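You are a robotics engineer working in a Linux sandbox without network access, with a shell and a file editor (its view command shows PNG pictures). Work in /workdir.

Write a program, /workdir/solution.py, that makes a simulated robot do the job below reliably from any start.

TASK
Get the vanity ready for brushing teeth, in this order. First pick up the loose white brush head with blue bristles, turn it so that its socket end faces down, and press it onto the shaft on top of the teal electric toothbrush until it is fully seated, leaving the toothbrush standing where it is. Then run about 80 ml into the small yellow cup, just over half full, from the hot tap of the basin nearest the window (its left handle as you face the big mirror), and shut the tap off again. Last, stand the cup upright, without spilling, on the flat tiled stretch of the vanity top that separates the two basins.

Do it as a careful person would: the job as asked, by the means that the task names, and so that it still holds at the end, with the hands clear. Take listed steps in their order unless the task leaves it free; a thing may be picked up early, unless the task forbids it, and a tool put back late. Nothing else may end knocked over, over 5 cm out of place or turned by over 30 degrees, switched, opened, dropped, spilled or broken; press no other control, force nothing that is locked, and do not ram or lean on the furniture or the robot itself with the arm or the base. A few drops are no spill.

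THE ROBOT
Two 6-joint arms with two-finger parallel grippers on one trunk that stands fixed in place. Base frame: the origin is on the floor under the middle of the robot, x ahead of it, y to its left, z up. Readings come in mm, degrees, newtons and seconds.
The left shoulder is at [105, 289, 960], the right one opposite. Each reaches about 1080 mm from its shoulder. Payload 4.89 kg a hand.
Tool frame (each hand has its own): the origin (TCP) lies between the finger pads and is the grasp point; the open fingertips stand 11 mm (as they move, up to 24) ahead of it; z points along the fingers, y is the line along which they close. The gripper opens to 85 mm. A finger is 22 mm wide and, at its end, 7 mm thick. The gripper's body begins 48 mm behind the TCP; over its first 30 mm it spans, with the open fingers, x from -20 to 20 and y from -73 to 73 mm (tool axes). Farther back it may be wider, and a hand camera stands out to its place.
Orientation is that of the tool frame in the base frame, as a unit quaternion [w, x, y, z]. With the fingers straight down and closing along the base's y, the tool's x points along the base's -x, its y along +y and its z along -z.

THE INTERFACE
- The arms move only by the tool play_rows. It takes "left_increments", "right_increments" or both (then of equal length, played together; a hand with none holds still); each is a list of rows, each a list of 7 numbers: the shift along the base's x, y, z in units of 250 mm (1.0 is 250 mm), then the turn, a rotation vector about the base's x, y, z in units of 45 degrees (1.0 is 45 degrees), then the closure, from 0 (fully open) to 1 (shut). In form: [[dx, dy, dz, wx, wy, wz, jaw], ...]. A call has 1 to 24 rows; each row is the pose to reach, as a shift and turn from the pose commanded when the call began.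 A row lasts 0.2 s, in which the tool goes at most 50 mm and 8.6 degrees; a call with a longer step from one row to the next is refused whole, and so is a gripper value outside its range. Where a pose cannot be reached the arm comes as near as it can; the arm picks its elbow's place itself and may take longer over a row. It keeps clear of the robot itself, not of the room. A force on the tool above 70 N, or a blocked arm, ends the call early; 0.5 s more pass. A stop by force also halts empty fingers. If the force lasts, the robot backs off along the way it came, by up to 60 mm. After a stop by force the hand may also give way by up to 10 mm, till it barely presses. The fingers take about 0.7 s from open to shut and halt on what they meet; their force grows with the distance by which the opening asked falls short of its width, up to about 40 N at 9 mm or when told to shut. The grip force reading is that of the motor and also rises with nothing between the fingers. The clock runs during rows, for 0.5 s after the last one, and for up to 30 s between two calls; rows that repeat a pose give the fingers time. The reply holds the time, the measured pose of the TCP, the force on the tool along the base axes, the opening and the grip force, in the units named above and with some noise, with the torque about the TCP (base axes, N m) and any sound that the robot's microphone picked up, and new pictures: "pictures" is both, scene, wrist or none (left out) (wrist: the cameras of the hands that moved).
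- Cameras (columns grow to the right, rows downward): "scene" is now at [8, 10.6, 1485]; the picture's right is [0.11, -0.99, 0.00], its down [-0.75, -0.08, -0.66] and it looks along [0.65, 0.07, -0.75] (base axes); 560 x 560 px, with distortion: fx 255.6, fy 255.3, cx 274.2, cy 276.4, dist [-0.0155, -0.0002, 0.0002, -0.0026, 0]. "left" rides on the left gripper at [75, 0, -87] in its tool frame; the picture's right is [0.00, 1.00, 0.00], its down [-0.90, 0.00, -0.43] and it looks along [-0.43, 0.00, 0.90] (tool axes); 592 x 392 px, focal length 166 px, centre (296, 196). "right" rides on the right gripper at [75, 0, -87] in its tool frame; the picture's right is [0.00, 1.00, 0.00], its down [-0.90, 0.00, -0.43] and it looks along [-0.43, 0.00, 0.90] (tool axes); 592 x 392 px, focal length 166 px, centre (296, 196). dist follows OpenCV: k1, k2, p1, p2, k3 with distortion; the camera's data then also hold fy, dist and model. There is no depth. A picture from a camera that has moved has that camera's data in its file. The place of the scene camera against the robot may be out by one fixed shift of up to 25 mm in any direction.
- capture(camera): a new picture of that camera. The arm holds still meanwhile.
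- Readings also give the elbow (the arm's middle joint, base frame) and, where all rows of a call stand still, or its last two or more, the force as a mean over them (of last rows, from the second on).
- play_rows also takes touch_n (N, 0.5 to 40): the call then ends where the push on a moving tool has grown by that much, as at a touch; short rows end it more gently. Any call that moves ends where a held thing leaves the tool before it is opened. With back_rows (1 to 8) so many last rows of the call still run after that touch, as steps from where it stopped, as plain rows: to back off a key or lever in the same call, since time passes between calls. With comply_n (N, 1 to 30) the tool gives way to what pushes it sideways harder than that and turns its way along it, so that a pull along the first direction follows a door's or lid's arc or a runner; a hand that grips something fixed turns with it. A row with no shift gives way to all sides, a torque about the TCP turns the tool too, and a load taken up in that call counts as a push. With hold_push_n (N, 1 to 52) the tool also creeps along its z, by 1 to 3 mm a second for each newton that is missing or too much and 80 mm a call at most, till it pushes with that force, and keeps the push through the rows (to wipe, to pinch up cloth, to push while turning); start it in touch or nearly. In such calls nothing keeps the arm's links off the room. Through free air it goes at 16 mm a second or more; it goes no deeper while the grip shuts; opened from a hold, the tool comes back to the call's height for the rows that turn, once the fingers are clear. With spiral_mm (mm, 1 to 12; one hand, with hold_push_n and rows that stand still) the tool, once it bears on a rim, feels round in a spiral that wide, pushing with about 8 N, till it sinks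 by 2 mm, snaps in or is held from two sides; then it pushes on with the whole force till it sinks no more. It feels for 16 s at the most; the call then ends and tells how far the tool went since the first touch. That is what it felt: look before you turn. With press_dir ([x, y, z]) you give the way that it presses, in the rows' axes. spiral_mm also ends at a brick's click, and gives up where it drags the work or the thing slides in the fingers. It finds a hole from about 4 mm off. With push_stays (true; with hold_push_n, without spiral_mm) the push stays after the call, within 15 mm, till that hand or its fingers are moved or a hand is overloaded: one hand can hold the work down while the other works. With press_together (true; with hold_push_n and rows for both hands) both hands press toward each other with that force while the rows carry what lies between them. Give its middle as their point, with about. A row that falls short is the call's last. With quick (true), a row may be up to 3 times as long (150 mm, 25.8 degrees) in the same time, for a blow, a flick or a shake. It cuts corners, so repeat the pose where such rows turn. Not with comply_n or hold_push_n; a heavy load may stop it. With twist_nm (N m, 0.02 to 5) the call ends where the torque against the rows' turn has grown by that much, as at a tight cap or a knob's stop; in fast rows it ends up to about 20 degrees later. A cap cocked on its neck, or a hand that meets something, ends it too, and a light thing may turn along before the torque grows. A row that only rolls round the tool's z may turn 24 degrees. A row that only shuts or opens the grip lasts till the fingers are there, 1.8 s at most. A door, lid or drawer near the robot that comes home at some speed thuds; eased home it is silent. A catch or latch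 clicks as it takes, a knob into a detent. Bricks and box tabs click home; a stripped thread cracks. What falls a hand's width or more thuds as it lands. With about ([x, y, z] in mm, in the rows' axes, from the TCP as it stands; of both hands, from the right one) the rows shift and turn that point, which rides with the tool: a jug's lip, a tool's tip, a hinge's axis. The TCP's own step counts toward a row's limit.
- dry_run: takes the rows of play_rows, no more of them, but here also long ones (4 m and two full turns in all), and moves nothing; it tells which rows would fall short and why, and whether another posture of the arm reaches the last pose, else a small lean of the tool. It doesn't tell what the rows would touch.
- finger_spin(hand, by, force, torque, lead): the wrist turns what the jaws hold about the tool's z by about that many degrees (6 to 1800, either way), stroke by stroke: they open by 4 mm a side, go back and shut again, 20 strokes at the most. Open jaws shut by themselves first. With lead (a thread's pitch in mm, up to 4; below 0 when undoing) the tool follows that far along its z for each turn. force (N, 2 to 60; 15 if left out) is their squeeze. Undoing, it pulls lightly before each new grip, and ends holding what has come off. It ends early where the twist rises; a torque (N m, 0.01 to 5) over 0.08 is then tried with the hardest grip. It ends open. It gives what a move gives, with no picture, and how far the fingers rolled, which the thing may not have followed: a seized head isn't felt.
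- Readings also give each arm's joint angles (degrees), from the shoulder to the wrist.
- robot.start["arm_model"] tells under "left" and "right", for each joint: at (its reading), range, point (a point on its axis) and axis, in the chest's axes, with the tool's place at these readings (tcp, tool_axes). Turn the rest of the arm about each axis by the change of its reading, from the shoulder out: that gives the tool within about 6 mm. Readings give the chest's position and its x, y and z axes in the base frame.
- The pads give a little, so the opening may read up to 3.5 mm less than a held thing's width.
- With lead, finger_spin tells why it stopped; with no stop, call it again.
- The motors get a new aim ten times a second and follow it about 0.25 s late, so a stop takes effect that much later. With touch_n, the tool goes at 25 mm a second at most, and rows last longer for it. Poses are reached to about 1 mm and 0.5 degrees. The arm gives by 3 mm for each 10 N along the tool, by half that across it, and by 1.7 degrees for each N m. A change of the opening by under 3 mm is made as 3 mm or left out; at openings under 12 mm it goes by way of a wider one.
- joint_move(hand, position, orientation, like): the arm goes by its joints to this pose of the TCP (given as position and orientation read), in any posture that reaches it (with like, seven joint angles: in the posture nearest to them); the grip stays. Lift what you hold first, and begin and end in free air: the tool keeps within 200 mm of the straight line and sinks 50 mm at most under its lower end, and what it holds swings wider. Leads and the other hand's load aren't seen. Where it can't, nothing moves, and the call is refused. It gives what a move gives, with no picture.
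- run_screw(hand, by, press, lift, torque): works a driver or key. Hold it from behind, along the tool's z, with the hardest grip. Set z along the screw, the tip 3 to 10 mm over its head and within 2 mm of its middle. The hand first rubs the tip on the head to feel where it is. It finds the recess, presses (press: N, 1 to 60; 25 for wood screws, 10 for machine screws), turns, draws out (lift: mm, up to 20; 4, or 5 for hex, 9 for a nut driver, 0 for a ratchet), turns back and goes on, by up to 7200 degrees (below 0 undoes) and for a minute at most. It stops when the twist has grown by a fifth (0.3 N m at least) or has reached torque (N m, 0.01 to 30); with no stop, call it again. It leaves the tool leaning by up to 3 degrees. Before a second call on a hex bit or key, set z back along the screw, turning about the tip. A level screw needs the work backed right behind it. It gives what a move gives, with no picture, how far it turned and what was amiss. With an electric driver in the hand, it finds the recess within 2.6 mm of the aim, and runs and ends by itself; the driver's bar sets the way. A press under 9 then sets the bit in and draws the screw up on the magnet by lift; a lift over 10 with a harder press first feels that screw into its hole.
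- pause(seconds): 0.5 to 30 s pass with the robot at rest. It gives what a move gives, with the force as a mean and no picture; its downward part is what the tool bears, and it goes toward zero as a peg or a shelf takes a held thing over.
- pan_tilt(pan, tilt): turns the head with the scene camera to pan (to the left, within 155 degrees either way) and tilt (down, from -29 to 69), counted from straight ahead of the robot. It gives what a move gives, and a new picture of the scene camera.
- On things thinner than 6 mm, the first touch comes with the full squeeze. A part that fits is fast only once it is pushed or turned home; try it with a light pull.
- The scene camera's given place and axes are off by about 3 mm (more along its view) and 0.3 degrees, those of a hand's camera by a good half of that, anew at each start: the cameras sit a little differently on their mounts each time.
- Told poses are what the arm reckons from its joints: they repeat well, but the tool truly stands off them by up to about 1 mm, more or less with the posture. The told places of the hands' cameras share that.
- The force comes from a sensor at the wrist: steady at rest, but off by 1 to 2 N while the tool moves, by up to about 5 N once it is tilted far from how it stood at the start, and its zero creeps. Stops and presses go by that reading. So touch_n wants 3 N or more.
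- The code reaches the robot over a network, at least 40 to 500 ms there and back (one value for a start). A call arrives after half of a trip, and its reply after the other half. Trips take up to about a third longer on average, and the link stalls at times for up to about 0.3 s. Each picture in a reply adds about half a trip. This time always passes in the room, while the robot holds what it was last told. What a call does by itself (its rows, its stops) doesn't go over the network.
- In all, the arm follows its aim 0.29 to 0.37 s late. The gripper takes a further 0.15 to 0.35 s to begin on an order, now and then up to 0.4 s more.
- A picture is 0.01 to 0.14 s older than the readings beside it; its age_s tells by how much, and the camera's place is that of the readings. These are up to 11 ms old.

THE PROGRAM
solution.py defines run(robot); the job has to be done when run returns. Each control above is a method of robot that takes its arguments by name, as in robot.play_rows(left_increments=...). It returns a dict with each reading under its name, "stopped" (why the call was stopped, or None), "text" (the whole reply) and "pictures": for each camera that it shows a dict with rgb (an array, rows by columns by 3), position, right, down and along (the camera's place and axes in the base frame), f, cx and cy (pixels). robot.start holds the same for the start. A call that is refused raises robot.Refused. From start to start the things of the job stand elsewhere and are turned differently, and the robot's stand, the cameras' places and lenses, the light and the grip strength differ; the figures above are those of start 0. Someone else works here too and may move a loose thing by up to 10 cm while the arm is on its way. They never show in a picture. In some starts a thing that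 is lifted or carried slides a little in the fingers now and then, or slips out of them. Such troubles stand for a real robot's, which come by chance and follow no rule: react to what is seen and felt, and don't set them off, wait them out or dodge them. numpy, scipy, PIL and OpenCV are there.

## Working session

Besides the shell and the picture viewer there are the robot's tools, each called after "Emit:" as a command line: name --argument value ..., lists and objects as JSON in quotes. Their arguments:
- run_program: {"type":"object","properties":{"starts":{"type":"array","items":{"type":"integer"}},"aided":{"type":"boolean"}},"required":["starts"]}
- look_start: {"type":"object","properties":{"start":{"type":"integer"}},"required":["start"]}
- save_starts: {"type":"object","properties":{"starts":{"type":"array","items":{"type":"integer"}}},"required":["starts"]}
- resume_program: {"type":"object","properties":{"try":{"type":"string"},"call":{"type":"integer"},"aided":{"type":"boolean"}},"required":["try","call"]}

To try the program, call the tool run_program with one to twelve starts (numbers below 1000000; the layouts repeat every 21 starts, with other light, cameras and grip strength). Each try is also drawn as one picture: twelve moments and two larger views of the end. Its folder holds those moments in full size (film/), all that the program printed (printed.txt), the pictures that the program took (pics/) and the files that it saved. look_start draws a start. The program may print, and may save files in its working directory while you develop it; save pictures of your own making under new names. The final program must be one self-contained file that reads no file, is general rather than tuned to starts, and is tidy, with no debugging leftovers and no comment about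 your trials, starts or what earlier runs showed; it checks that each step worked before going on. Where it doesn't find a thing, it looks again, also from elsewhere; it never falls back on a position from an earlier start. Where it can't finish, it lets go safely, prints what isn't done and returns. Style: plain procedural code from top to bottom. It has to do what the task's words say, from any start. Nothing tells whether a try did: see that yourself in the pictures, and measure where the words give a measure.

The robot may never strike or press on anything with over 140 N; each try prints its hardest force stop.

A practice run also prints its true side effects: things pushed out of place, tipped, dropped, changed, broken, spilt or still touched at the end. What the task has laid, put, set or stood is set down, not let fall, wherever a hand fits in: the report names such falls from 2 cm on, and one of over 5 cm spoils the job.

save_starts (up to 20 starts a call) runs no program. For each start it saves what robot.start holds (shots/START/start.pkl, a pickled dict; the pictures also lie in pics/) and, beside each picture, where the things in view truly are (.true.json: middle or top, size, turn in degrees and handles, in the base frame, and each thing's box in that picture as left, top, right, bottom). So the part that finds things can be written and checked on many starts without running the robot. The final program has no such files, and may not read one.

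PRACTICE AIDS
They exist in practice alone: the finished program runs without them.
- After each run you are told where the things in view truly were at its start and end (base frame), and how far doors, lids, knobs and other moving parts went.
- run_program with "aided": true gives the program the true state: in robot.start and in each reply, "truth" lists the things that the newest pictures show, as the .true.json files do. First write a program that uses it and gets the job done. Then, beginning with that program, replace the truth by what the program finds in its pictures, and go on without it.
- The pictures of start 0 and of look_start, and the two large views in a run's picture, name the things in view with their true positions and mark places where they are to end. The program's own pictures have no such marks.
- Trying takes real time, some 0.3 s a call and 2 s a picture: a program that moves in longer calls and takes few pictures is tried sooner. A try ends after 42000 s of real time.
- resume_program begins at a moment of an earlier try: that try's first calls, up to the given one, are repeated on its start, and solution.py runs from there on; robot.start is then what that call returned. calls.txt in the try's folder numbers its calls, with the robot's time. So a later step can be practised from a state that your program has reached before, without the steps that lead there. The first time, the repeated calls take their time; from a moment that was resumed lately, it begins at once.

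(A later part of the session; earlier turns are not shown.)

View /workdir/runs/046_start902447/film.png

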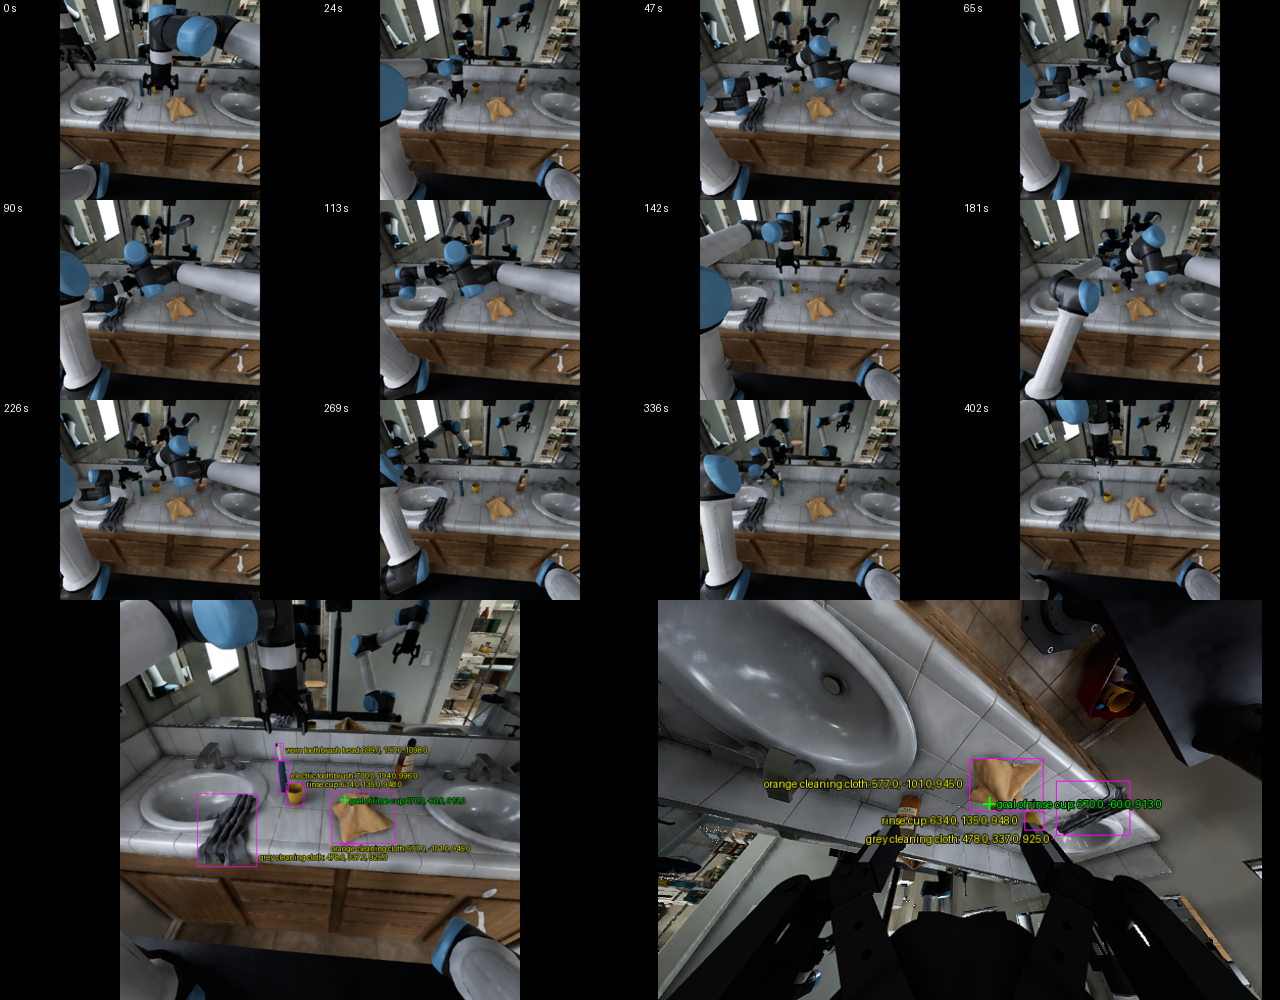

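```bash
cd /workdir && cat src/a_base.py src/b_move.py
```

```text
"""Fit the brush head on the toothbrush, run 80 ml of hot water into the cup, stand the cup down.

Lengths are in mm, angles in degrees. A pose is [x, y, z, heading, pitch, roll] of a TCP in the
base frame: at zero angles the fingers point down, and pitch leans them toward the heading.
The cup's pose is that of a tool at the middle of its rim that points at its bottom.
The brush head's lie is [x, y, z] of its socket end, and its heading and slope toward the bristles.
The vanity's frame has its origin under the middle of the window-side basin, x toward the big
mirror and y toward the window.
"""
import contextlib
import heapq
import itertools

import cv2
import numpy as np
from scipy.optimize import minimize
from scipy.spatial.transform import Rotation

# The vanity, in its own frame.
TOP = 913.0
BASIN_RADII, BASIN_RIM = (218.0, 256.0), TOP + 12
BOWL_X, BOWL_RADII = -33.0, (128.0, 176.0, 148.0)
FRONT_X, MIRROR_X, WALL_Y = -272.0, 274.0, 373.0
STRETCH_Y = (-857.0, -297.0)
HOT_PIVOT, COLD_PIVOT, LEVER_Z = (174.0, 116.0), (174.0, -84.0), 970.0
TRICKLE = 10.0   # the lever's angle for a gentle stream
SPOUT_Y, STREAM_X = 16.0, 34.0
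SPOUT_PROFILE = ((50.0, 1001.0), (80.0, 1029.0), (113.0, 1042.0), (191.0, 1042.0))
HUNG_CLOTH = ((-235.0, -183.0, 75.0), (-150.0, -186.0, 60.0), (-85.0, -189.0, 48.0))   # x, y, radius

# The things: outlines as (height, radius).
BRUSH_OUTLINE = ((0.0, 15.0), (55.0, 15.0), (127.0, 13.0), (150.0, 8.2))
SHAFT_LENGTH = 16.0
SHAFT_TIP = TOP + BRUSH_OUTLINE[-1][0] + SHAFT_LENGTH
HEAD_LENGTH, HEAD_RADIUS = 70.0, 7.0
TUBE_MIDDLE, BRISTLES_AT = 30.0, 65.0   # from the head's socket end
HEAD_LEVEL = TOP + HEAD_RADIUS
SEATED_TOP = SHAFT_TIP - SHAFT_LENGTH + HEAD_LENGTH
CUP_OUTLINE = ((0.0, 22.0), (70.0, 33.0))
CUP_HEIGHT, CUP_WALL, CUP_BOTTOM = CUP_OUTLINE[-1][0], 1.5, 2.0
CUP_LYING = 81.0   # the tilt of its axis when it lies on its side
WANTED_ML = 80.0
CLOTH_HEIGHT, BOTTLE_HEIGHT = 70.0, 205.0

# The hands.
FULL_OPENING = 85.0
CAMERA_MOUNT = np.array([75.0, 0.0, -87.0])
UP = np.array([0.0, 0.0, 1.0])
CREEP = 1.2   # how fast the force sensor's zero may drift, as ml of water a second
CUP_SLANT = 25.0   # of the fingers to the cup's axis
# Holds on the lying head, as (distance from its socket end, turn of the hand, pitch, opening).
FITTING_HOLDS = tuple((42, 0, pitch, 32) for pitch in (-15, -20, -10, -26, -5))
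OTHER_HOLDS = tuple((distance, flip, pitch, 24) for pitch in (0, 20, -20, 35, -35, 48, -48)
                    for distance in (25, 10, 40) for flip in (0, 180))
MARGIN = 20.0
JOINT_LOW = (-165, -46, 0, 4, -64, -145, -165)   # within these angles an arm keeps off the trunk and itself
JOINT_HIGH = (165, 110, 0, 155, 270, 145, 165)

# Places in the base frame: the right hand's rest, and where the left hand first looks for the basin.
RIGHT_REST = (400.0, -380.0, 1270.0)
FIRST_LOOKS = ((650, 400, 1250), (600, 550, 1280), (560, 250, 1280))

# Places in the vanity's frame: viewpoints (with heading and pitch), and where the cup may stand.
STRETCH_LOOKS = (((-110, -390, 1250), 0, 5), ((60, -400, 1230), 0, 20), ((-20, -400, 1160), 0, 0),
                 ((-20, -330, 1220), -50, 20), ((-20, -520, 1220), 40, 20), ((-60, -600, 1250), 0, 10),
                 ((0, -150, 1240), 0, 15), ((-110, -30, 1220), 0, 5), ((-40, 100, 1240), 0, 10))
FAUCET_LOOKS = ((126, 53, 1160), (100, 90, 1160), (110, 0, 1180))
PARKING_PLACES = ((178, -232), (-154, 273))
GOAL_PLACES = tuple((x, y) for y in (-380, -440, -500) for x in (150, 90, 30, -30, -90))

state = {}   # the robot, its last reply and each hand's commanded pose and opening
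world = {}   # where the vanity and the things were last seen


class Trouble(Exception):
    """A step did not go as it should."""


# ---------------------------------------------------------------- geometry

def turn(axis, degrees):
    return cv2.Rodrigues(np.radians(degrees) * np.asarray(axis, float))[0]


def direction(heading):
    return turn(UP, heading)[:, 0]


def heading_of(vector):
    return np.degrees(np.arctan2(vector[1], vector[0]))


def wrapped(heading):
    return (heading + 180) % 360 - 180


def pose_at(position, heading=0.0, pitch=0.0, roll=0.0):
    return np.array([*position, heading, pitch, roll], float)


def tool_axes(pose):
    return turn(UP, pose[3]) @ turn([0, -1, 0], pose[4]) @ np.diag([-1.0, 1.0, -1.0]) @ turn(UP, pose[5])


def pose_placing(tool_point, place, heading, pitch, roll=0.0):
    """The pose that brings a point of the tool frame to a place."""
    pose = pose_at(place, heading, pitch, roll)
    return shifted(pose, -tool_axes(pose) @ tool_point)


def shifted(pose, shift):
    return pose + np.r_[shift, 0.0, 0.0, 0.0]


def backed_off(pose, distance):
    return shifted(pose, -distance * tool_axes(pose)[:, 2])


def at_height(pose, z):
    return shifted(pose, (z - pose[2]) * UP)


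def from_vanity(points, frame=None):
    x, y, yaw = world["vanity"] if frame is None else frame
    return np.asarray(points, float) @ turn(UP, yaw).T + [x, y, 0.0]


def to_vanity(points):
    x, y, yaw = world["vanity"]
    return (np.asarray(points, float) - [x, y, 0.0]) @ turn(UP, yaw)


def vanity_pose(position, heading=0.0, pitch=0.0, roll=0.0):
    return pose_at(from_vanity(position), heading + world["vanity"][2], pitch, roll)


def circle(radius, z, count=32):
    angles = np.linspace(0, 2 * np.pi, count, endpoint=False)
    return np.c_[radius * np.cos(angles), radius * np.sin(angles), np.full(count, z)]


def climb(score, start, steps):
    """The best point near start, and its score."""
    simplex = np.vstack([start, start + np.diag(np.asarray(steps, float))])
    found = minimize(lambda x: -score(x), start, method="Nelder-Mead",
                     options={"initial_simplex": simplex, "xatol": 0.05, "fatol": 1e-4})
    return found.x, -found.fun


# ---------------------------------------------------------------- moving

def measured(hand):
    reply = state["reply"]
    w, x, y, z = reply[hand + "_orientation"]
    return np.array(reply[hand + "_position"], float), Rotation.from_quat([x, y, z, w]).as_matrix()


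def begin(robot):
    state.clear()
    world.clear()
    state.update(robot=robot, reply=robot.start, load=None, load_name=None, head_on=False, seated=False,
                 tap_open=False, lever=None, lever_lag=0.0, trickle=TRICKLE, flow=None, filled=False)
    for hand in ("left", "right"):
        position, axes = measured(hand)
        heading = heading_of(axes[:, 1]) - 90
        pitch = np.degrees(np.arctan2(axes[:, 2] @ direction(heading), -axes[2, 2]))
        state[hand] = {"pose": pose_at(position, heading, pitch), "axes": axes,
                       "opening": FULL_OPENING, "camera_aside": 0.0}


def pose_of(hand):
    return state[hand]["pose"]


def width():
    return state["reply"]["left_gripper_width"]


def wait(seconds):
    state["reply"] = state["robot"].pause(seconds=seconds)


def between(start, goal, step=45.0, angle=8.0):
    change = goal - start
    count = int(np.ceil(max(np.linalg.norm(change[:3]) / step, np.abs(change[3:]).sum() / angle, 1)))
    return [start + change * k / count for k in range(1, count + 1)]


def play(hand, poses, opening=None, touch=None):
    """Goes through the poses, one a row. Tells whether a touch of so many newtons ended the move."""
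    arm = state[hand]
    if opening is not None:
        arm["opening"] = opening
    if not np.allclose(arm["axes"], tool_axes(arm["pose"]), atol=0.005):
        poses = [arm["pose"]] + poses
    for first in range(0, len(poses), 24):
        part = poses[first:first + 24]
        rows = [[*((pose - arm["pose"])[:3] / 250).tolist(),
                 *(Rotation.from_matrix(tool_axes(pose) @ arm["axes"].T).as_rotvec(degrees=True) / 45).tolist(),
                 1 - arm["opening"] / FULL_OPENING] for pose in part]
        guard = {} if touch is None else {"touch_n": touch}
        reply = state["reply"] = state["robot"].play_rows(**{hand + "_increments": rows}, **guard)
        position, axes = measured(hand)
        pose, stopped = part[-1], reply["stopped"]
        if not stopped and "out of reach" in reply["text"]:
            stopped = "the %s arm did not get where it should" % hand
        if stopped:
            log('stop', hand, stopped[:150], position, reply[hand + '_force'])  # DEBUG
            path = [point for a, b in zip([arm["pose"]] + part, part) for point in between(a, b, 0.25, 0.5)]
            pose = min(path, key=lambda p: np.linalg.norm(p[:3] - position) + 50 * np.abs(tool_axes(p) - axes).max())
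        touched = bool(stopped) and "as much as was asked" in stopped
        if stopped and not touched:
            arm.update(pose=np.r_[position, pose[3:]], axes=axes)
            raise Trouble(stopped)
        arm.update(pose=pose, axes=tool_axes(pose))
        if touched:
            return True
    return False


def move(hand, goal, step=45.0, opening=None, touch=None):
    """Goes straight to a pose near by."""
    start = pose_of(hand)
    goal = pose_at(goal[:3], start[3] + wrapped(goal[3] - start[3]), *goal[4:])
    return play(hand, between(start, goal, step), opening, touch)


def set_fingers(opening, hand="left"):
    play(hand, [pose_of(hand)] * 6, opening)


def steer(tool_point, place):
    """Brings a point of the left tool frame over a place, to a fraction of a millimetre."""
    for _ in range(10):
        position, axes = measured("left")
        miss = (place - position - axes @ tool_point) * [1, 1, 0]
        log('   steer', miss)  # DEBUG
        if np.linalg.norm(miss) < 0.4:
            return
        move("left", shifted(pose_of("left"), 0.8 * miss))


# ---------------------------------------------------------------- keeping clear

def arm_frames(hand, angles):
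    """The TCP, the tool's axes and each joint's point and axis at these joint angles."""
    start = state["robot"].start
    model = start["arm_model"][hand]
    rotation, shift = np.array(start["chest axes"], float).T, np.array(start["chest position"], float)
    points, axes = [], []
    for point, axis, at, angle in zip(np.array(model["point"]), np.array(model["axis"]), model["at"], angles):
        points.append(rotation @ point + shift)
        axes.append(rotation @ axis)
        rotation = rotation @ turn(axis, angle - at)
        shift = points[-1] - rotation @ point
    return (rotation @ model["tcp"] + shift, rotation @ np.transpose(model["tool_axes"]),
            np.array(points), np.array(axes))


def solve_arm(hand, pose, angles):
    """The joint angles near the given ones that reach a pose, or None."""
    free, wanted = np.greater(JOINT_HIGH, JOINT_LOW), tool_axes(pose)
    low, high = np.minimum(JOINT_LOW, angles), np.maximum(JOINT_HIGH, angles)
    angles = np.array(angles, float)
    for _ in range(25):
        tcp, tool, points, axes = arm_frames(hand, angles)
        error = np.r_[pose[:3] - tcp, 300 * Rotation.from_matrix(wanted @ tool.T).as_rotvec()]
        if np.linalg.norm(error) < 1:
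            return angles
        jacobian = np.c_[np.cross(axes, tcp - points), 300 * axes][free]
        change = np.degrees(np.linalg.solve(jacobian @ jacobian.T + 25 * np.eye(len(jacobian)), jacobian @ error))
        angles[free] += change * min(1, 15 / np.abs(change).max())
        angles = np.clip(angles, low, high)
    return None


def arm_balls(hand, angles, opening, load=None):
    """Balls (x, y, z, radius) that enclose the fingers with their load, and those of hand and forearm."""
    tcp, tool, points, _ = arm_frames(hand, angles)
    share = opening / FULL_OPENING
    tip, knuckle = 24 - 13 * share ** 2.5, 43 + 11 * share
    finger = np.array([[0, opening / 2 + 4, tip - 9, 11], [0, opening / 2 + 8, tip - 28, 14]])
    link = np.array([[0, knuckle * (0.6 + 0.35 * share), -35, 20], [0, knuckle, -60, 20], [0, knuckle - 4, -85, 22]])
    fingers = np.vstack([finger, finger * [1, -1, 1, 1]] + ([] if load is None else [load]))
    body = np.vstack([link, link * [1, -1, 1, 1], [
        [0, 0, -68, 28], [0, 0, -105, 40], [0, 0, -140, 42], [0, 0, -185, 45], [0, 0, -242, 58],
        [-36, 0, -98, 24], [80, 0, -96, 27], [45, 0, -105, 20]]])
    fingers, body = (np.c_[tcp + balls[:, :3] @ tool.T, balls[:, 3]] for balls in (fingers, body))
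    forearm = np.vstack([np.linspace(points[3], points[4], 6), points[5]])
    return fingers, np.vstack([body, np.c_[forearm, np.full(len(forearm), 60.0)]])


def obstacles(ignore=None):
    """What stands on the vanity, as upright columns (x, y, radius, top). The cloths and the rim count as "low"."""
    xs, zs = np.array(SPOUT_PROFILE).T
    fixed = [[x, SPOUT_Y, 27, np.interp(x + 20, xs, zs)] for x in range(72, 200, 25)]
    fixed += [[HOT_PIVOT[0], HOT_PIVOT[1] + y, 28, LEVER_Z + 2] for y in (0, 25, 50)]
    fixed += [[COLD_PIVOT[0], COLD_PIVOT[1] - y, 28, LEVER_Z + 2] for y in (0, 25, 50)]
    if state["tap_open"]:
        fixed.append([STREAM_X, SPOUT_Y, 4, zs[0]])
    clutter = world.get("clutter", np.zeros((0, 4)))
    if ignore == "low":
        clutter = clutter[clutter[:, 3] > TOP + CLOTH_HEIGHT]
    else:
        fixed += [[x * (BASIN_RADII[0] - 25), y * (BASIN_RADII[1] - 25), 25, BASIN_RIM] for x, y, _ in circle(1, 0, 48)]
        fixed += [[*patch, TOP + 32] for patch in HUNG_CLOTH]
    fixed = np.array(fixed, float)
    columns = [np.c_[from_vanity(fixed[:, :3])[:, :2], fixed[:, 2:]], clutter]
    if "brush" in world and ignore != "brush":
        top = SEATED_TOP + 8 if state["head_on"] and state["load_name"] != "head" else SHAFT_TIP
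        columns.append([[*world["brush"][:2], BRUSH_OUTLINE[0][1], top]])
    if "cup" in world and "cup" not in (ignore, state["load_name"]):
        x, y, z, _, pitch, _ = backed_off(world["cup"], -CUP_HEIGHT / 2)
        columns.append([[x, y, CUP_OUTLINE[-1][1] + 12 * abs(np.sin(np.radians(pitch))), z + CUP_HEIGHT / 2]])
    return np.vstack(columns)


def over_ground(points):
    """How far points lie clear of the top, the basin's rim and its bowl."""
    x, y, z = to_vanity(points).T
    level = np.where(np.hypot(x / BASIN_RADII[0], y / BASIN_RADII[1]) < 1, BASIN_RIM, TOP)
    spread = np.hypot((x - BOWL_X) / BOWL_RADII[0], y / BOWL_RADII[1])
    inside = BOWL_RADII[0] * (1 - np.hypot(spread, (level - z).clip(0) / BOWL_RADII[2]))
    return np.where(spread < 1, np.hypot(inside.clip(0), (z - level).clip(0)) + inside.clip(None, 0), z - level)


def other_arm(hand, pose=None):
    """The balls of the other arm, as it stands or at a pose; None where it can't reach that."""
    other = "right" if hand == "left" else "left"
    angles = state["reply"][other + "_joint angles"] if pose is None else reach(other, pose)
    return None if angles is None else np.vstack(arm_balls(other, angles, state[other]["opening"]))


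def reach(hand, pose):
    """The joint angles that an arm would have at a pose, or None."""
    angles = np.array(state["reply"][hand + "_joint angles"], float)
    angles[-1] = np.clip(angles[-1] + pose[3] - pose_of(hand)[3], JOINT_LOW[-1], JOINT_HIGH[-1])
    return solve_arm(hand, pose, angles)


def arm_gap(fingers, body, columns, other, hover):
    """The least gap round an arm's balls. Fingers and load have room enough at hover over the ground."""
    balls = np.vstack([fingers, body])
    aside = np.linalg.norm(balls[:, None, :2] - columns[:, :2], axis=2) - columns[:, 2]
    above = balls[:, None, 2] - columns[:, 3]
    to_columns = np.hypot(aside.clip(0), above.clip(0)) + np.maximum(aside, above).clip(None, 0)
    to_other = np.linalg.norm(balls[:, None, :3] - other[:, :3], axis=2) - other[:, 3]
    x, y, _ = to_vanity(balls[:, :3]).T
    to_ground = over_ground(balls[:, :3]) - balls[:, 3]
    to_ground[:len(fingers)] = MARGIN + 2 * (to_ground[:len(fingers)] - hover)
    return min(to_ground.min(), (np.c_[to_columns, to_other, MIRROR_X - x, WALL_Y - y].min(1) - balls[:, 3]).min())


def clearance(hand, poses, opening, load=None, ignore=None, other_pose=None):
    """The least gap between the arm and anything else over these poses; -inf where it can't reach."""
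    columns, other, angles, least = obstacles(ignore), other_arm(hand, other_pose), None, np.inf
    for pose in poses:
        angles = reach(hand, pose) if angles is None else solve_arm(hand, pose, angles)
        if angles is None or other is None:
            return -np.inf
        least = min(least, arm_gap(*arm_balls(hand, angles, opening, load), columns, other, -5.0))
    return least


def roomiest(options, gap_of, enough=MARGIN):
    """The first option that leaves enough room, else the one that leaves the most; None if none fits."""
    best, best_gap = None, -3.0
    for option in options:
        gap = gap_of(option)
        if gap > best_gap + 1:
            best, best_gap = option, gap
        if gap >= enough:
            break
    log('   room', round(best_gap, 1))  # DEBUG
    return best


def find_way(hand, goal, opening, load):
    """The corners of a short way to a pose that keeps clear of everything, and low with a load."""
    start, columns, other = pose_of(hand), obstacles(), other_arm(hand)
    ends = [clearance(hand, [pose], opening, load) for pose in (start, goal)]
    ends = [gap if -np.inf < gap < MARGIN else MARGIN for gap in ends]
    if load is None and clearance(hand, between(start, goal, 20), opening) >= min(ends) - 1 > MARGIN / 2:
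        return [start, goal]
    low = min(start[2], goal[2])
    line = [at_height(pose, low) for pose in [start] + between(start, goal, 20)]
    side, rise = 20 * direction(heading_of(goal - start) + 90), 12.0 if load is not None else 24.0
    first, last = (0, 0, round((start[2] - low) / rise)), (len(line) - 1, 0, round((goal[2] - low) / rise))
    queue, ways = [(0.0, 0.0, first, None, tuple(state["reply"][hand + "_joint angles"]))], {}
    while queue and len(ways) < 6000:
        _, cost, node, before, angles = heapq.heappop(queue)
        if node in ways:
            continue
        pose = shifted(line[node[0]], node[1] * side + node[2] * rise * UP)
        ways[node] = ways.get(before, []) + [pose]
        if node == last:
            log('   way', len(ways), len(ways[node]), round(cost), np.round(ends), max(p[2] for p in ways[node]).round())  # DEBUG
            return [start] + ways[node][1:-1] + [goal]
        angles = angles if before is None else solve_arm(hand, pose, angles)
        if angles is None:
            continue
        away = np.linalg.norm(np.subtract([first, last], node) * [20, 20, rise], axis=1)
        lack = min(MARGIN, *(ends + away / 4)) - arm_gap(*arm_balls(hand, angles, opening, load), columns, other, 12.0)
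        if lack > 12 and before is not None:
            continue
        cost += 10 * np.clip(lack, 0, 12) + (0 if load is None else 0.1 * min(node[2] * rise, 60))
        for step in itertools.product((0, 1), (-1, 0, 1), (-1, 0, 1)):
            ahead = tuple(np.add(node, step).tolist())
            if ahead not in ways and ahead[0] <= last[0] and abs(ahead[1]) <= 12 and 0 <= ahead[2] * rise <= 1360 - low:
                length, rest = np.linalg.norm(np.array([step, np.subtract(last, ahead)]) * [20, 20, rise], axis=1)
                heapq.heappush(queue, (cost + length + 1.3 * rest, cost + length, ahead, node, tuple(angles)))
    raise Trouble("there is no way for the %s arm" % hand)


def travel(hand, goal, opening=None):
    """Goes to a pose, round or over whatever is in the way."""
    load = state["load"] if hand == "left" else None
    corners = find_way(hand, goal, max(state[hand]["opening"], opening or 0), load)
    play(hand, [pose for a, b in zip(corners, corners[1:]) for pose in between(a, b)], opening)
```

```bash
cd /workdir && sed -n 1,480p src/d_steps.py
```

```text
# ---------------------------------------------------------------- looking about

def look(hand="left"):
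    """Takes a picture with a hand's camera, and notes where it shows the toothbrush and the cup."""
    view = prepared(state["robot"].capture(camera=hand)["pictures"][hand])
    view["position"] -= state[hand]["camera_aside"] * measured(hand)[1][:, 1]
    if "vanity" in world:
        found = {"brush": see_brush(view), "cup": see_standing_cup(view)}
        view["found"] = {name: place for name, place in found.items() if place is not None}
        world.update(view["found"])
    return view


def right_rest():
    """Out of the left arm's way, with the right camera on the stretch."""
    return pose_at(RIGHT_REST, 35, 25)


def survey_vanity():
    """Finds the vanity and what stands on it, and centres the left camera by its fingers."""
    move("right", at_height(pose_of("right"), RIGHT_REST[2]))
    move("right", right_rest())
    for place in FIRST_LOOKS:
        move("left", pose_at(place), opening=FULL_OPENING)
        views = [look()]
        frame = see_vanity(views[0])
        if frame is not None:
            break
    else:
        raise Trouble("the basin was not found")
    world["vanity"] = frame
    asides = [fingers_aside(views[0], "left")]
    for place, heading, pitch in STRETCH_LOOKS[:2]:
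        move("left", vanity_pose(place, heading, pitch))
        views.append(look())
        asides.append(fingers_aside(views[-1], "left"))
    log('fingers', asides)  # DEBUG
    state["left"]["camera_aside"] = np.median([aside for aside in asides if aside is not None] or [0.0])
    world["clutter"] = see_clutter(views + [look("right")])


def views_about(name):
    """Yields pictures from one place after another, beginning near where a thing was last."""
    looks = [vanity_pose(*spot) for spot in STRETCH_LOOKS]
    if name in world:
        looks.sort(key=lambda pose: np.linalg.norm(pose[:2] - world[name][:2]))
    for pose in looks:
        if clearance("left", [pose], FULL_OPENING) > 5:
            travel("left", pose, FULL_OPENING)
            yield look()


def search(name, see):
    for view in views_about(name):
        found = see(view)
        if found is not None:
            world[name] = found
            return found
    raise Trouble("the %s was not found" % name)


def views_round(place):
    """Yields pictures of a place from one side after another."""
    for offset in ((-110, -130, 0), (-190, 0, -30), (-110, 130, 0), (-110, 0, 60), (-200, -130, 0), (-200, 130, 0)):
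        pose = pose_placing(CAMERA_MOUNT, np.r_[place[:2], min(place[2], TOP) + 270] + offset, 0, 20)
        if clearance("left", [pose], FULL_OPENING) > 10:
            travel("left", pose, FULL_OPENING)
            yield look()


# ---------------------------------------------------------------- holding

def take_hold(name, opening, least, most, balls):
    set_fingers(opening)
    log('   grip', name, width(), state['reply']['left_finger_force'])  # DEBUG
    if not least < width() < most:
        raise Trouble("the fingers did not close on the " + name)
    state.update(load_name=name, load=balls, load_width=width())


def holds(name):
    if state["load_name"] and abs(width() - state["load_width"]) > 5:
        world[state["load_name"]] = at_height(pose_of("left"), TOP)
        state.update(load_name=None, load=None)
    return state["load_name"] == name


def lift(height):
    name = state["load_name"]
    move("left", shifted(pose_of("left"), height * UP), step=5)
    if not holds(name):
        raise Trouble("the %s did not come along" % name)


def let_go(opening):
    state.update(load_name=None, load=None)
    set_fingers(opening)


def put_down(grasp, opening):
    """Carries the load to where the hand would have this pose, lowers it onto the top, lets go and draws back."""
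    travel("left", shifted(grasp, 15 * UP))
    if not move("left", shifted(grasp, -18 * UP), step=2.5, touch=4):
        raise Trouble("the %s did not meet the top" % state["load_name"])
    log('   set down', pose_of('left')[2] - grasp[2])  # DEBUG
    let_go(opening)
    move("left", backed_off(pose_of("left"), 30), step=8)
    move("left", backed_off(grasp, 90), step=25)


def free_places(near):
    """Places on the flat top where a thing may be put for a while, nearest first."""
    places = from_vanity([[*place, TOP] for place in PARKING_PLACES + GOAL_PLACES])
    return sorted(places, key=lambda place: np.linalg.norm((place - near[:3])[:2]))


def all_headings(near):
    return sorted(range(-150, 151, 30), key=lambda heading: abs(heading - near))


def draw_clear():
    """Backs the left hand away from whatever it was at, keeping a load that it still has."""
    empty = not holds("cup") and (not holds("head") or state["seated"])
    if empty:
        let_go(min(FULL_OPENING, width() + 30))
    if pose_of("left")[2] < SEATED_TOP + 60:
        if empty:
            move("left", backed_off(pose_of("left"), 40), step=10)
        move("left", shifted(pose_of("left"), 30 * UP), step=10, touch=10)


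def persist(step, tries=12):
    """Does a step, and after trouble draws the left hand clear and does it again."""
    for _ in range(tries):
        try:
            return step()
        except Trouble as trouble:
            print("Trouble:", trouble)
        with contextlib.suppress(Trouble):
            draw_clear()
    raise Trouble("the trouble lasts")


# ---------------------------------------------------------------- taking the cup

def cup_grasp(cup, slant=CUP_SLANT):
    """The hand's pose on the cup: at its rim, or lower on it the more the fingers come from its bottom."""
    return backed_off(cup, -np.interp(abs(slant), (50, 130), (0, 50))) + [0, 0, 0, 0, slant, 0]


def cup_balls(slant):
    cup = pose_at(np.zeros(3))
    grasp = cup_grasp(cup, slant)
    return np.c_[(np.outer([16, 46], -UP) - grasp[:3]) @ tool_axes(grasp), [34, 27]]


def room_at_cup(cup, slant=CUP_SLANT):
    """The gap round the open hand at a cup with this pose, and on its way to and from it."""
    grasp = cup_grasp(cup, slant)
    return min(clearance("left", [backed_off(grasp, back) for back in (90, 45, 0)], FULL_OPENING, None, "cup"),
               clearance("left", [shifted(grasp, z * UP) for z in (10, 30)], 66.0, cup_balls(slant), "cup"))


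def upright_poses(rim):
    """The poses that an upright cup may be given, one for each heading that the hand may come from."""
    headings = (-20, -35, -5, -50, 10, -65, -80, 25, -95, 40, -110, 55, 70)
    return [pose_at(rim, heading + world["vanity"][2]) for heading in headings]


def locate_cup():
    """The cup's pose, standing or fallen, from pictures taken on three sides of it."""
    cup, sights = search("cup", see_cup), []
    middle = backed_off(cup, -CUP_HEIGHT / 2)[:3]
    for view in views_round(np.r_[middle[:2], TOP]):
        outline = cup_outline(view, cup)
        if outline is not None and fit_cup([(view, outline)], middle)[1] > 0.88:
            sights.append((view, outline))
        if len(sights) == 3:
            break
    if len(sights) > 1:
        cup, fit = fit_cup(sights, middle)
        if fit > 0.83:
            world["cup"] = cup
            return cup
    raise Trouble("the cup is not seen well enough")


def take_cup(cup, slant=CUP_SLANT):
    """Closes in on the cup, looking twice on the way, grips it and lifts it a little."""
    travel("left", backed_off(cup_grasp(cup, slant), 90), FULL_OPENING)
    for back in (90, 35):
        move("left", backed_off(cup_grasp(cup, slant), back), step=20)
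        before, cup = cup, see_cup_again(look(), cup)
        if cup is None or np.linalg.norm(cup - before) > 20:
            raise Trouble("the cup is no longer where it was")
    move("left", backed_off(cup_grasp(cup, slant), 30))
    if move("left", cup_grasp(cup, slant), step=4, touch=5):
        raise Trouble("a finger met the cup")
    take_hold("cup", 50.0 if slant == CUP_SLANT else 36.0, 44, 69, cup_balls(slant))
    state["slant"] = slant
    lift(15)


def pick_cup():
    cup = roomiest(upright_poses(world["cup"][:3]), room_at_cup)
    if cup is None:
        raise Trouble("there is no room for the hand at the cup")
    take_cup(cup)


def put_cup(options):
    """Sets the held cup down in the first of these poses that has room."""
    def gap_of(cup):
        return min(room_at_cup(cup, slant) for slant in (state["slant"], np.copysign(35, state["slant"])))

    cup = roomiest(options, gap_of)
    if cup is None:
        raise Trouble("there is no room to set the cup down")
    put_down(cup_grasp(cup, state["slant"]), FULL_OPENING)
    world["cup"] = cup


def stand_cup(places):
    """Stands the held cup on one of these places of the vanity's frame, and makes sure that it stands."""
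    put_cup([cup for place in places for cup in upright_poses(from_vanity([*place, TOP + CUP_HEIGHT]))])
    cup = world["cup"]
    seen = see_cup_again(look(), cup)
    if seen is None or np.linalg.norm(seen - cup) > 20:
        raise Trouble("the cup is not seen standing where it was set down")


def rest_cup():
    """Stands the cup down near the hand, or where its hold doesn't allow that, lays it ready for a better one."""
    slant, hand = state["slant"], pose_of("left")
    rests = ((0.0, CUP_HEIGHT), (-np.copysign(CUP_LYING, slant), CUP_OUTLINE[-1][1]))
    put_cup([pose_at(place + height * UP, heading, pitch) for pitch, height in rests if abs(slant + pitch) < 88
             for place in free_places(hand) for heading in all_headings(hand[3])])


def ready_cup():
    """Finds the cup, and moves it till it stands on the flat top with room for the hand."""
    for _ in range(5):
        cup = locate_cup()
        x, y, _ = to_vanity(cup[:3])
        aspects = [cup, pose_at(cup[:3], wrapped(cup[3] + 180), -cup[4])]
        if abs(cup[4]) < 17:
            aspects = upright_poses(cup[:3])
            if np.hypot(x / BASIN_RADII[0], y / BASIN_RADII[1]) > 1 and max(map(room_at_cup, aspects)) > 3:
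                world["cup"] = pose_at([*cup[:2], TOP + CUP_HEIGHT])
                return
        elif abs(cup[4]) > 163:
            aspects = [pose_at(cup[:3], heading, -180) for heading in all_headings(0)]
        options = [(aspect, pitch - aspect[4]) for aspect in aspects for pitch in range(-60, 61, 15)]
        options = [(aspect, slant) for aspect, slant in options if abs(slant) < 140]
        options.sort(key=lambda option: abs(abs(option[1]) - 40))
        hold = roomiest(options, lambda option: room_at_cup(*option), 12.0)
        if hold is None:
            raise Trouble("there is no room for the hand at the cup")
        log('   cup hold', *hold)  # DEBUG
        take_cup(*hold)
        rest_cup()
    raise Trouble("the cup does not come to stand")


# ---------------------------------------------------------------- the brush head

def head_grasp(lie, hold):
    """The pose at which the shut fingertips would just meet the ground, astride the lying head."""
    distance, flip, pitch, _ = hold
    lean = np.radians(abs(pitch))
    depth = 24 - (HEAD_RADIUS - 11 * np.sin(lean)) / np.cos(lean)
    return pose_placing([0, 0, depth], on_head(lie, distance), wrapped(lie[3] + flip),
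                        pitch - lie[4] if flip else pitch + lie[4])


def room_at_head(lie, hold, load=None, ignore=None):
    poses = [shifted(head_grasp(lie, hold), z * UP) for z in (100, 50, 15 if ignore else 0)]
    return clearance("left", poses, hold[3] + 4, load, ignore)


def choose_hold(lie, options):
    """A hold on the head with room all round, else one at which the fingers may graze a cloth or the basin."""
    hold = roomiest(options, lambda hold: room_at_head(lie, hold), 4.0)
    if hold is None:
        grazing = [hold for hold in options if hold not in FITTING_HOLDS and room_at_head(lie, hold, ignore="low") > 0]
        hold = max(grazing, key=lambda hold: room_at_head(lie, hold) - abs(hold[2]) / 4, default=None)
    return hold


def clear_cup_from(lie):
    """Parks the cup if it is what keeps the hand from the head."""
    if "cup" not in world or np.linalg.norm(world["cup"][:2] - lie[:2]) > 180:
        raise Trouble("there is no room for the hand at the head")
    ready_cup()
    pick_cup()
    stand_cup([place for place in PARKING_PLACES + GOAL_PLACES
               if np.linalg.norm(from_vanity([*place, 0])[:2] - lie[:2]) > 200])


def take_head(lie, hold):
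    """Closes in on the head, looking twice on the way, grips it and notes its socket in the tool frame."""
    opening = hold[3]
    travel("left", shifted(head_grasp(lie, hold), 100 * UP), opening + 4)
    for height in (100, 35):
        move("left", shifted(head_grasp(lie, hold), height * UP), step=20)
        lie = see_head_again(look(), lie)
        if lie is None:
            raise Trouble("the head is no longer where it was")
    grasp = head_grasp(lie, hold)
    move("left", shifted(grasp, 22 * UP), step=10, opening=opening)
    move("left", shifted(grasp, -5 * UP), step=2.5, touch=4)
    log('   touched', pose_of('left')[2] - grasp[2], measured('left')[0][2] - grasp[2])  # DEBUG
    if pose_of("left")[2] > grasp[2] + 6:
        raise Trouble("the fingers did not get down beside the head")
    move("left", shifted(pose_of("left"), 1.2 * UP))
    set_fingers(0.0)
    if width() > 16.5:   # a finger has caught the bristles
        set_fingers(opening)
        move("left", shifted(pose_of("left"), -5 * head_axis(lie)))
    axes = measured("left")[1]
    socket, along = (lie[:3] - shifted(grasp, UP)[:3]) @ axes * [1, 0, 1], head_axis(lie) @ axes
    take_hold("head", 0.0, 10.5, 16.5, np.array([[*(socket + t * along), 9] for t in range(7, 70, 14)]))
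    state.update(socket=socket, hold=hold, upright=90.0 + hold[2])
    lift(20)


def laying_pose(lie, hold, lean):
    """The hand's pose that lays the held head down, leaning to one side of it or not at all."""
    grasp = head_grasp(lie, hold)
    if lean:
        return pose_placing([0, 0, 17], on_head(lie, hold[0]) + 6 * UP, grasp[3] - 90, lean, -90)
    return grasp


def rest_head(leans=(0,)):
    """Lays the held head down near the hand, where there is room to take it up for fitting."""
    def gap_of(option):
        lie, grasp = option
        poses = [backed_off(grasp, back) for back in (0, 45, 90)]
        return min(clearance("left", poses, opening, state["load"]), room_at_head(lie, FITTING_HOLDS[0]))

    opening = state["hold"][3] + 4
    lies = [np.r_[place + HEAD_RADIUS * UP - HEAD_LENGTH / 2 * direction(heading), heading, 0.0]
            for place in free_places(pose_of("left")) for heading in (0, -45, 45, -90, 90)]
    option = roomiest(((lie, laying_pose(lie, state["hold"], lean)) for lie in lies for lean in leans), gap_of)
    if option is None:
        raise Trouble("there is no room to lay the head down")
    world["head"], grasp = option
    put_down(grasp, opening)


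def roll_head(lie):
    """Takes the head by the middle of its tube and lays it down aslant, so that it rolls off its bristles."""
    hold = choose_hold(lie, [(TUBE_MIDDLE, flip, 0, 24) for flip in (0, 180)])
    if hold is None:
        raise Trouble("there is no room for the hand at the head")
    take_head(lie, hold)
    rest_head((45, -45))


def sight_head(views, see, distance):
    """The head's lie from close pictures of a point that shows on it, so far from its socket end; or None."""
    place = see(views)
    near = [] if place is None else list(itertools.islice(views_round(place + [60, 0, 0]), 4))
    place = see(near) if near else None
    return None if place is None else see_lie(near, place, distance)


def locate_head():
    """The head's lie, wherever it has come to rest. If it hides its bristles, it is rolled over first."""
    views = []
    for view in views_about("head"):
        views.append(view)
        if see_bristles(views, 3) is not None:
            break
    lie = sight_head(views, see_bristles, BRISTLES_AT)
    if lie is not None:
        world["head"] = lie
        return lie
    lie = sight_head(views, see_tube, TUBE_MIDDLE)
    if lie is None:
        raise Trouble("the head was not found")
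    roll_head(lie)
    raise Trouble("the head did not show its bristles")


def find_head():
    """At first the head lies flat on the top; once it has been moved, it may lie anyhow."""
    if "head" not in world:
        with contextlib.suppress(Trouble):
            return search("head", see_head)
    return locate_head()


def pick_head():
    """Takes the head off the top with a hold that suits the fitting, making room for that if need be."""
    travel("right", right_rest(), FULL_OPENING)
    for _ in range(4):
        lie = find_head()
        hold = choose_hold(lie, FITTING_HOLDS + OTHER_HOLDS if lie[2] == HEAD_LEVEL else OTHER_HOLDS)
        log('   head hold', lie, hold)  # DEBUG
        if hold is None:
            clear_cup_from(lie)
            continue
        take_head(lie, hold)
        if hold in FITTING_HOLDS:
            return
        rest_head()
    raise Trouble("the head can't be taken as it lies")


def holding_head(place, heading):
    return pose_placing(state["socket"], place, heading, state["upright"])


def socket_place():
    position, axes = measured("left")
    return position + axes @ state["socket"]


def raise_over_shaft(step):
    rise = SHAFT_TIP + 8 - socket_place()[2]
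    move("left", at_height(pose_of("left"), measured("left")[0][2] + rise), step)


def watch_pose(foot, watch):
    return pose_placing(CAMERA_MOUNT, foot - 240 * direction(watch) + 275 * UP, watch, 50)


def showing_place(foot, sight):
    """Where, for the watching camera, the socket stands out against the teal body below its white button."""
    return foot - 60 * sight + 102 * UP


def waiting_place(foot, sight):
    """Where the held head leaves the watching camera a view of the whole toothbrush."""
    return showing_place(foot, sight) + 50 * UP - 35 * np.cross(sight, UP)


def plan_fitting(foot):
    """The headings of the holding and the watching hand."""
    def gap_of(headings):
        watcher, sight, tip = watch_pose(foot, headings[1]), direction(headings[1]), np.r_[foot[:2], SHAFT_TIP]
        places = (waiting_place(foot, sight), showing_place(foot, sight), tip, tip - 20 * UP)
        poses = [holding_head(place, headings[0]) for place in places]
        return min(clearance("left", poses + [backed_off(poses[-1], 60)], 14.0, None, "brush", watcher),
                   clearance("right", [watcher], 0.0, other_pose=poses[1]))

    yaw = world["vanity"][2]
    options = [(yaw + heading, yaw + heading + apart) for apart in (90, 105, 75)
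               for heading in (-45, -55, -35, -65, -25, -75, -15, -5)]
    headings = roomiest(options, gap_of, 15.0)
    if headings is None:
        raise Trouble("there is no room for the hands at the toothbrush")
    return headings


def search_with_right_hand():
    """Finds the toothbrush again while the left hand is full."""
    for y, heading in ((-560, 30), (-620, 0), (-480, 60)):
        pose = vanity_pose([-100, y, 1270], heading, 20)
        if clearance("right", [pose], FULL_OPENING) > 10:
            travel("right", pose, FULL_OPENING)
            if "brush" in look("right")["found"]:
                return
    raise Trouble("the toothbrush was not found")


def watch_brush():
    """Sets the right camera on the toothbrush. Gives the holding hand's heading and the line of sight."""
    for _ in range(4):
        foot = world["brush"]
        heading, watch = plan_fitting(foot)
        if clearance("right", [watch_pose(foot, watch)], 0.0) < 10:
            travel("left", holding_head(waiting_place(foot, direction(watch)), heading))
        travel("right", watch_pose(foot, watch), 0.0)
        view = look("right")
        if "brush" not in view["found"]:
            search_with_right_hand()
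        elif np.linalg.norm(world["brush"] - foot) < 15:
```

```bash
cd /workdir && sed -n 480,900p src/d_steps.py
```

```text
        elif np.linalg.norm(world["brush"] - foot) < 15:
            return heading, sight_line(view, world["brush"])[0]
    raise Trouble("the toothbrush does not stay in one place")


def sight_socket(foot, heading, sight):
    """Shows the held head to the right camera, sets the socket's place right and gives the toothbrush's."""
    ahead, guesses = direction(heading), [12, -24]
    travel("left", holding_head(waiting_place(foot, sight), heading))
    view = look("right")
    aside = brush_aside(view, foot, np.arange(25.0, 100.0))
    if aside is None:
        raise Trouble("the toothbrush is no longer where it was")
    sight, across = sight_line(view, foot)
    foot = foot + aside * across
    for _ in range(9):
        move("left", holding_head(showing_place(foot, sight), heading), step=15)
        seen = head_before_brush(look("right"), socket_place())
        log('   sight', round(aside, 2), seen)  # DEBUG
        if seen is None and not guesses:
            break
        shift, lean, rise = seen or (guesses.pop(0), 0.0, None)
        state["socket"] += (ahead * shift / (ahead @ across) + (rise or 0.0) * UP) @ measured("left")[1]
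        if rise is None or abs(rise) > 4:
            continue
        if abs(lean) > 2.5:
            state["upright"] += lean / (ahead @ across)
        elif abs((socket_place() - foot) @ across) < 1.2:
            return foot
    raise Trouble("the head does not show before the toothbrush")


def sight_shaft(foot, heading, sight):
    """Carries the head over the shaft, and sets the toothbrush's place right by the holding hand's camera."""
    raise_over_shaft(15)
    move("left", holding_head([*foot[:2], SHAFT_TIP + 8], heading), step=15)
    view = look()
    aside = brush_aside(view, foot, np.arange(110.0, 146.0))
    log('   holder', aside, foot, state['socket'], state['upright'])  # DEBUG
    if aside is None:
        raise Trouble("the toothbrush is no longer where it was")
    return foot + sight * aside / (sight @ sight_line(view, foot)[1])


def borne():
    return state["reply"]["left_force"][2]


def listen_for_snap():
    state["seated"] = state["seated"] or "snap" in state["reply"]["text"]


def press_down(force, most_travel):
    """Goes down in small steps till the force is reached, or till one step after the head has snapped home."""
    listen_for_snap()
    for _ in range(int(most_travel / 2.5)):
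        seated = state["seated"]
        move("left", shifted(pose_of("left"), -2.5 * UP))
        log('   push', measured('left')[0][2], state['reply']['left_force'], [l for l in state['reply']['text'].split('\n') if 'heard' in l])  # DEBUG
        listen_for_snap()
        if seated or borne() > force:
            return


def ease_off():
    move("left", at_height(pose_of("left"), measured("left")[0][2]), step=5)


def push_on(foot, heading):
    """Lowers the socket over the shaft, feeling round the aim while it meets the rim, and pushes it down."""
    ring = [direction(heading + angle) for angle in (0, 180, 90, -90, 45, -135, 135, -45)]
    for offset in [0 * UP] + [radius * way for radius in (1.3, 2.5) for way in ring]:
        raise_over_shaft(5)
        steer(state["socket"], foot + offset)
        free = borne()
        if not move("left", shifted(pose_of("left"), -20 * UP), step=1.5, touch=3.5):
            break
        met = socket_place()[2]
        log('   poke', offset, socket_place() - foot - (SHAFT_TIP - TOP) * UP, free, state['reply']['left_force'])  # DEBUG
        press_down(free + 13, 13)
        log('   sank', met - socket_place()[2])  # DEBUG
        if state["seated"] or socket_place()[2] < met - 3:
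            if not state["seated"]:
                press_down(free + 34, 20)
            ease_off()
            return
    raise Trouble("the socket did not find the shaft")


def press_from_above(foot, heading):
    """Presses the head that sits on the shaft home with the side of the shut fingers."""
    side = np.array([11.0, 0.0, 6.0])
    home = pose_placing(side, [*foot[:2], SEATED_TOP], heading, 80)
    over = shifted(home, 25 * UP)
    travel("left", backed_off(over, 50), 0.0)
    move("left", over, step=15)
    steer(side, foot)
    free = borne()
    state["head_on"] = move("left", shifted(pose_of("left"), -32 * UP), step=2, touch=4)
    log('   top at', pose_of('left')[2] - home[2], measured('left')[0][2] - home[2])  # DEBUG
    if state["head_on"]:
        press_down(free + 50, 40)
        ease_off()
        log('   proud', pose_of('left')[2] - home[2])  # DEBUG
    move("left", over, step=8)
    move("left", backed_off(over, 60), step=20)
    if not state["seated"]:
        raise Trouble("the head does not go home" if state["head_on"] else "the head is not on the shaft")


def fit_head():
    if holds("cup"):
        rest_cup()
    if holds("head") and state["hold"] not in FITTING_HOLDS:
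        rest_head()
    if "brush" not in world:
        search("brush", see_brush)
    if not holds("head") and not state["head_on"]:
        pick_head()
    heading, sight = watch_brush()
    foot = world["brush"]
    if holds("head"):
        state["head_on"] = False
        foot = sight_shaft(sight_socket(foot, heading, sight), heading, sight)
        state["head_on"] = True
        push_on(foot, heading)
        let_go(45.0)
        move("left", backed_off(pose_of("left"), 60), step=15)
    if not state["seated"]:
        press_from_above(foot, heading)
    if "brush" not in look("right")["found"]:
        raise Trouble("the toothbrush is not seen standing")
    travel("right", right_rest(), FULL_OPENING)


# ---------------------------------------------------------------- the tap

def lever_grasp(angle):
    grip = np.r_[HOT_PIVOT, LEVER_Z + 5] + turn(UP, angle) @ [-2.0, 45.0, 0.0]
    return vanity_pose(grip, angle, 20, 90)


def read_lever():
    """How far the hot lever stands open. While it is untouched, the look sets the vanity's frame right."""
    for place in FAUCET_LOOKS:
        travel("left", vanity_pose(place, 0, 20), FULL_OPENING)
        view = look()
        if "lever_zero" not in world:
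            frame = see_faucet(view)
            if frame is None:
                continue
            world["vanity"] = frame
        angle = see_lever(view)
        if angle is not None:
            state["lever"] = angle - world.setdefault("lever_zero", np.clip(angle, -3, 3))
            return state["lever"]
    raise Trouble("the hot lever was not found")


def turn_lever(start, goal):
    """Turns the hot lever, allowing for how far it has lagged behind the hand. Gives its new angle."""
    def aloft(angle, back, up):
        return shifted(lever_grasp(angle), up * UP - back * direction(world["vanity"][2]))

    start, goal = start + state["lever_lag"], goal + state["lever_lag"]
    travel("left", aloft(start, 40, 120), 60.0)
    move("left", aloft(start, 15, 45))
    move("left", lever_grasp(start), step=12)
    set_fingers(34.0)
    log('   lever grip', start, goal, width(), state['reply']['left_force'])  # DEBUG
    if not 35 < width() < 46:
        raise Trouble("the fingers did not close on the hot lever")
    state.update(tap_open=True, lever=None)
    play("left", [lever_grasp(angle) for angle in np.linspace(start, goal, 2 + int(abs(goal - start) / 3))[1:]])
    log('   turned', state['reply']['left_force'], state['reply']['left_moment'])  # DEBUG
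    set_fingers(60.0)
    move("left", aloft(goal, 15, 45), step=20)
    move("left", aloft(goal, 50, 130))
    angle = read_lever()
    state["lever_lag"] = np.clip(goal - angle, -8, 8)
    return angle


def open_tap():
    angle = read_lever() if state["lever"] is None else state["lever"]
    for _ in range(4):
        if -2.5 < angle - state["trickle"] < 3.5:
            return
        angle = turn_lever(angle, state["trickle"])
    raise Trouble("the hot tap does not open as far as it should")


def shut_tap():
    angle = read_lever()
    for _ in range(3):
        angle = turn_lever(angle, -4.0)
        if angle < 2:
            state.update(tap_open=False, flow=None)
            return
    raise Trouble("the hot tap does not shut")


# ---------------------------------------------------------------- the water

def clock():
    return state["reply"]["time"]


def weigh_stream(amount):
    """Waits with the cup in the stream while it can't have gained over so many ml. Gives the flow in ml a second."""
    began, times, weights = clock() - 0.6, [], []
    while holds("cup"):
        wait(1.0)
        times.append(clock() - began)
        weights.append(-state["reply"]["left_mean force"][2] * 1000 / 9.81)
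        flow = np.polyfit(times, weights, 1)[0] if len(times) > 3 else None
        log('   t', round(times[-1], 1), round(weights[-1], 1), flow)  # DEBUG
        if flow is not None and ((flow + CREEP) * (times[-1] + 1) > amount or times[-1] > 14 and flow < CREEP):
            return flow
    raise Trouble("the cup has slipped from the hand")


def catch_water():
    """Holds the cup in the stream, at last in short dips, till it is full enough. Gives what it holds."""
    under = vanity_pose([STREAM_X, SPOUT_Y, 940], 0, CUP_SLANT)
    beside = vanity_pose([STREAM_X - 50, SPOUT_Y, 940], 0, CUP_SLANT)
    travel("left", beside)
    if state["flow"] is None:
        state["flow"] = 8.0
        if water_in_cup(look()) is None:
            move("left", under, step=15)
            state["flow"] = weigh_stream(66)
            move("left", beside, step=15)
    for _ in range(16):
        wait(1.0)
        volume = water_in_cup(look())
        log('volume', volume, 'flow', state['flow'])  # DEBUG
        if state["flow"] < CREEP or (volume or 0) > WANTED_ML - 3:
            break
        seconds = (11 if volume is None else min(0.8 * (WANTED_ML - volume), 15)) / state["flow"]
        stay = [under] * int(np.clip((seconds - 0.5) / 0.2, 0, 16))
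        play("left", between(beside, under, 13) + stay + between(under, beside, 13))
    return volume or 0.0


def fill_cup():
    open_tap()
    pick_cup()
    state["filled"] = catch_water() > WANTED_ML - 10
    stand_cup(PARKING_PLACES)
    if not state["filled"]:
        state.update(trickle=state["trickle"] + 4, flow=None)
        raise Trouble("too little water comes into the cup")


def serve_cup():
    """Fills the cup, shuts the tap and stands the cup on the stretch, going on from wherever things are."""
    if holds("cup"):
        rest_cup()
    ready_cup()
    if not state["filled"]:
        fill_cup()
    if state["tap_open"]:
        shut_tap()
    pick_cup()
    volume = water_in_cup(look()) or 0.0
    log('volume in hand', volume)  # DEBUG
    state["filled"] = volume > WANTED_ML - 14
    stand_cup(GOAL_PLACES if state["filled"] else PARKING_PLACES)
    if not state["filled"]:
        raise Trouble("the cup has lost its water")
    print("The cup holds about %.0f ml." % volume)


# ---------------------------------------------------------------- the job

def leave_off():
    """Sets down what the hand holds, shuts the tap and draws both hands clear."""
    if holds("cup"):
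        rest_cup()
    if holds("head"):
        rest_head()
    if state["tap_open"]:
        shut_tap()
    travel("right", right_rest(), FULL_OPENING)
    travel("left", vanity_pose(*STRETCH_LOOKS[0]), FULL_OPENING)


def run(robot):
    begin(robot)
    placed = False
    try:
        survey_vanity()
        persist(fit_head)
        persist(serve_cup)
        placed = True
    except (Trouble, robot.Refused) as trouble:
        print("Stopped:", trouble)
    try:
        if "vanity" in world:
            persist(leave_off, 4)
    except (Trouble, robot.Refused) as trouble:
        print("The hands are not clear:", trouble)
    steps = {"fitting the brush head": state["seated"], "filling the cup": state["filled"],
             "shutting the tap": not state["tap_open"], "standing the cup between the basins": placed}
    undone = [step for step, done in steps.items() if not done]
    print("Not done: " + ", ".join(undone) + "." if undone else "Done.")
```

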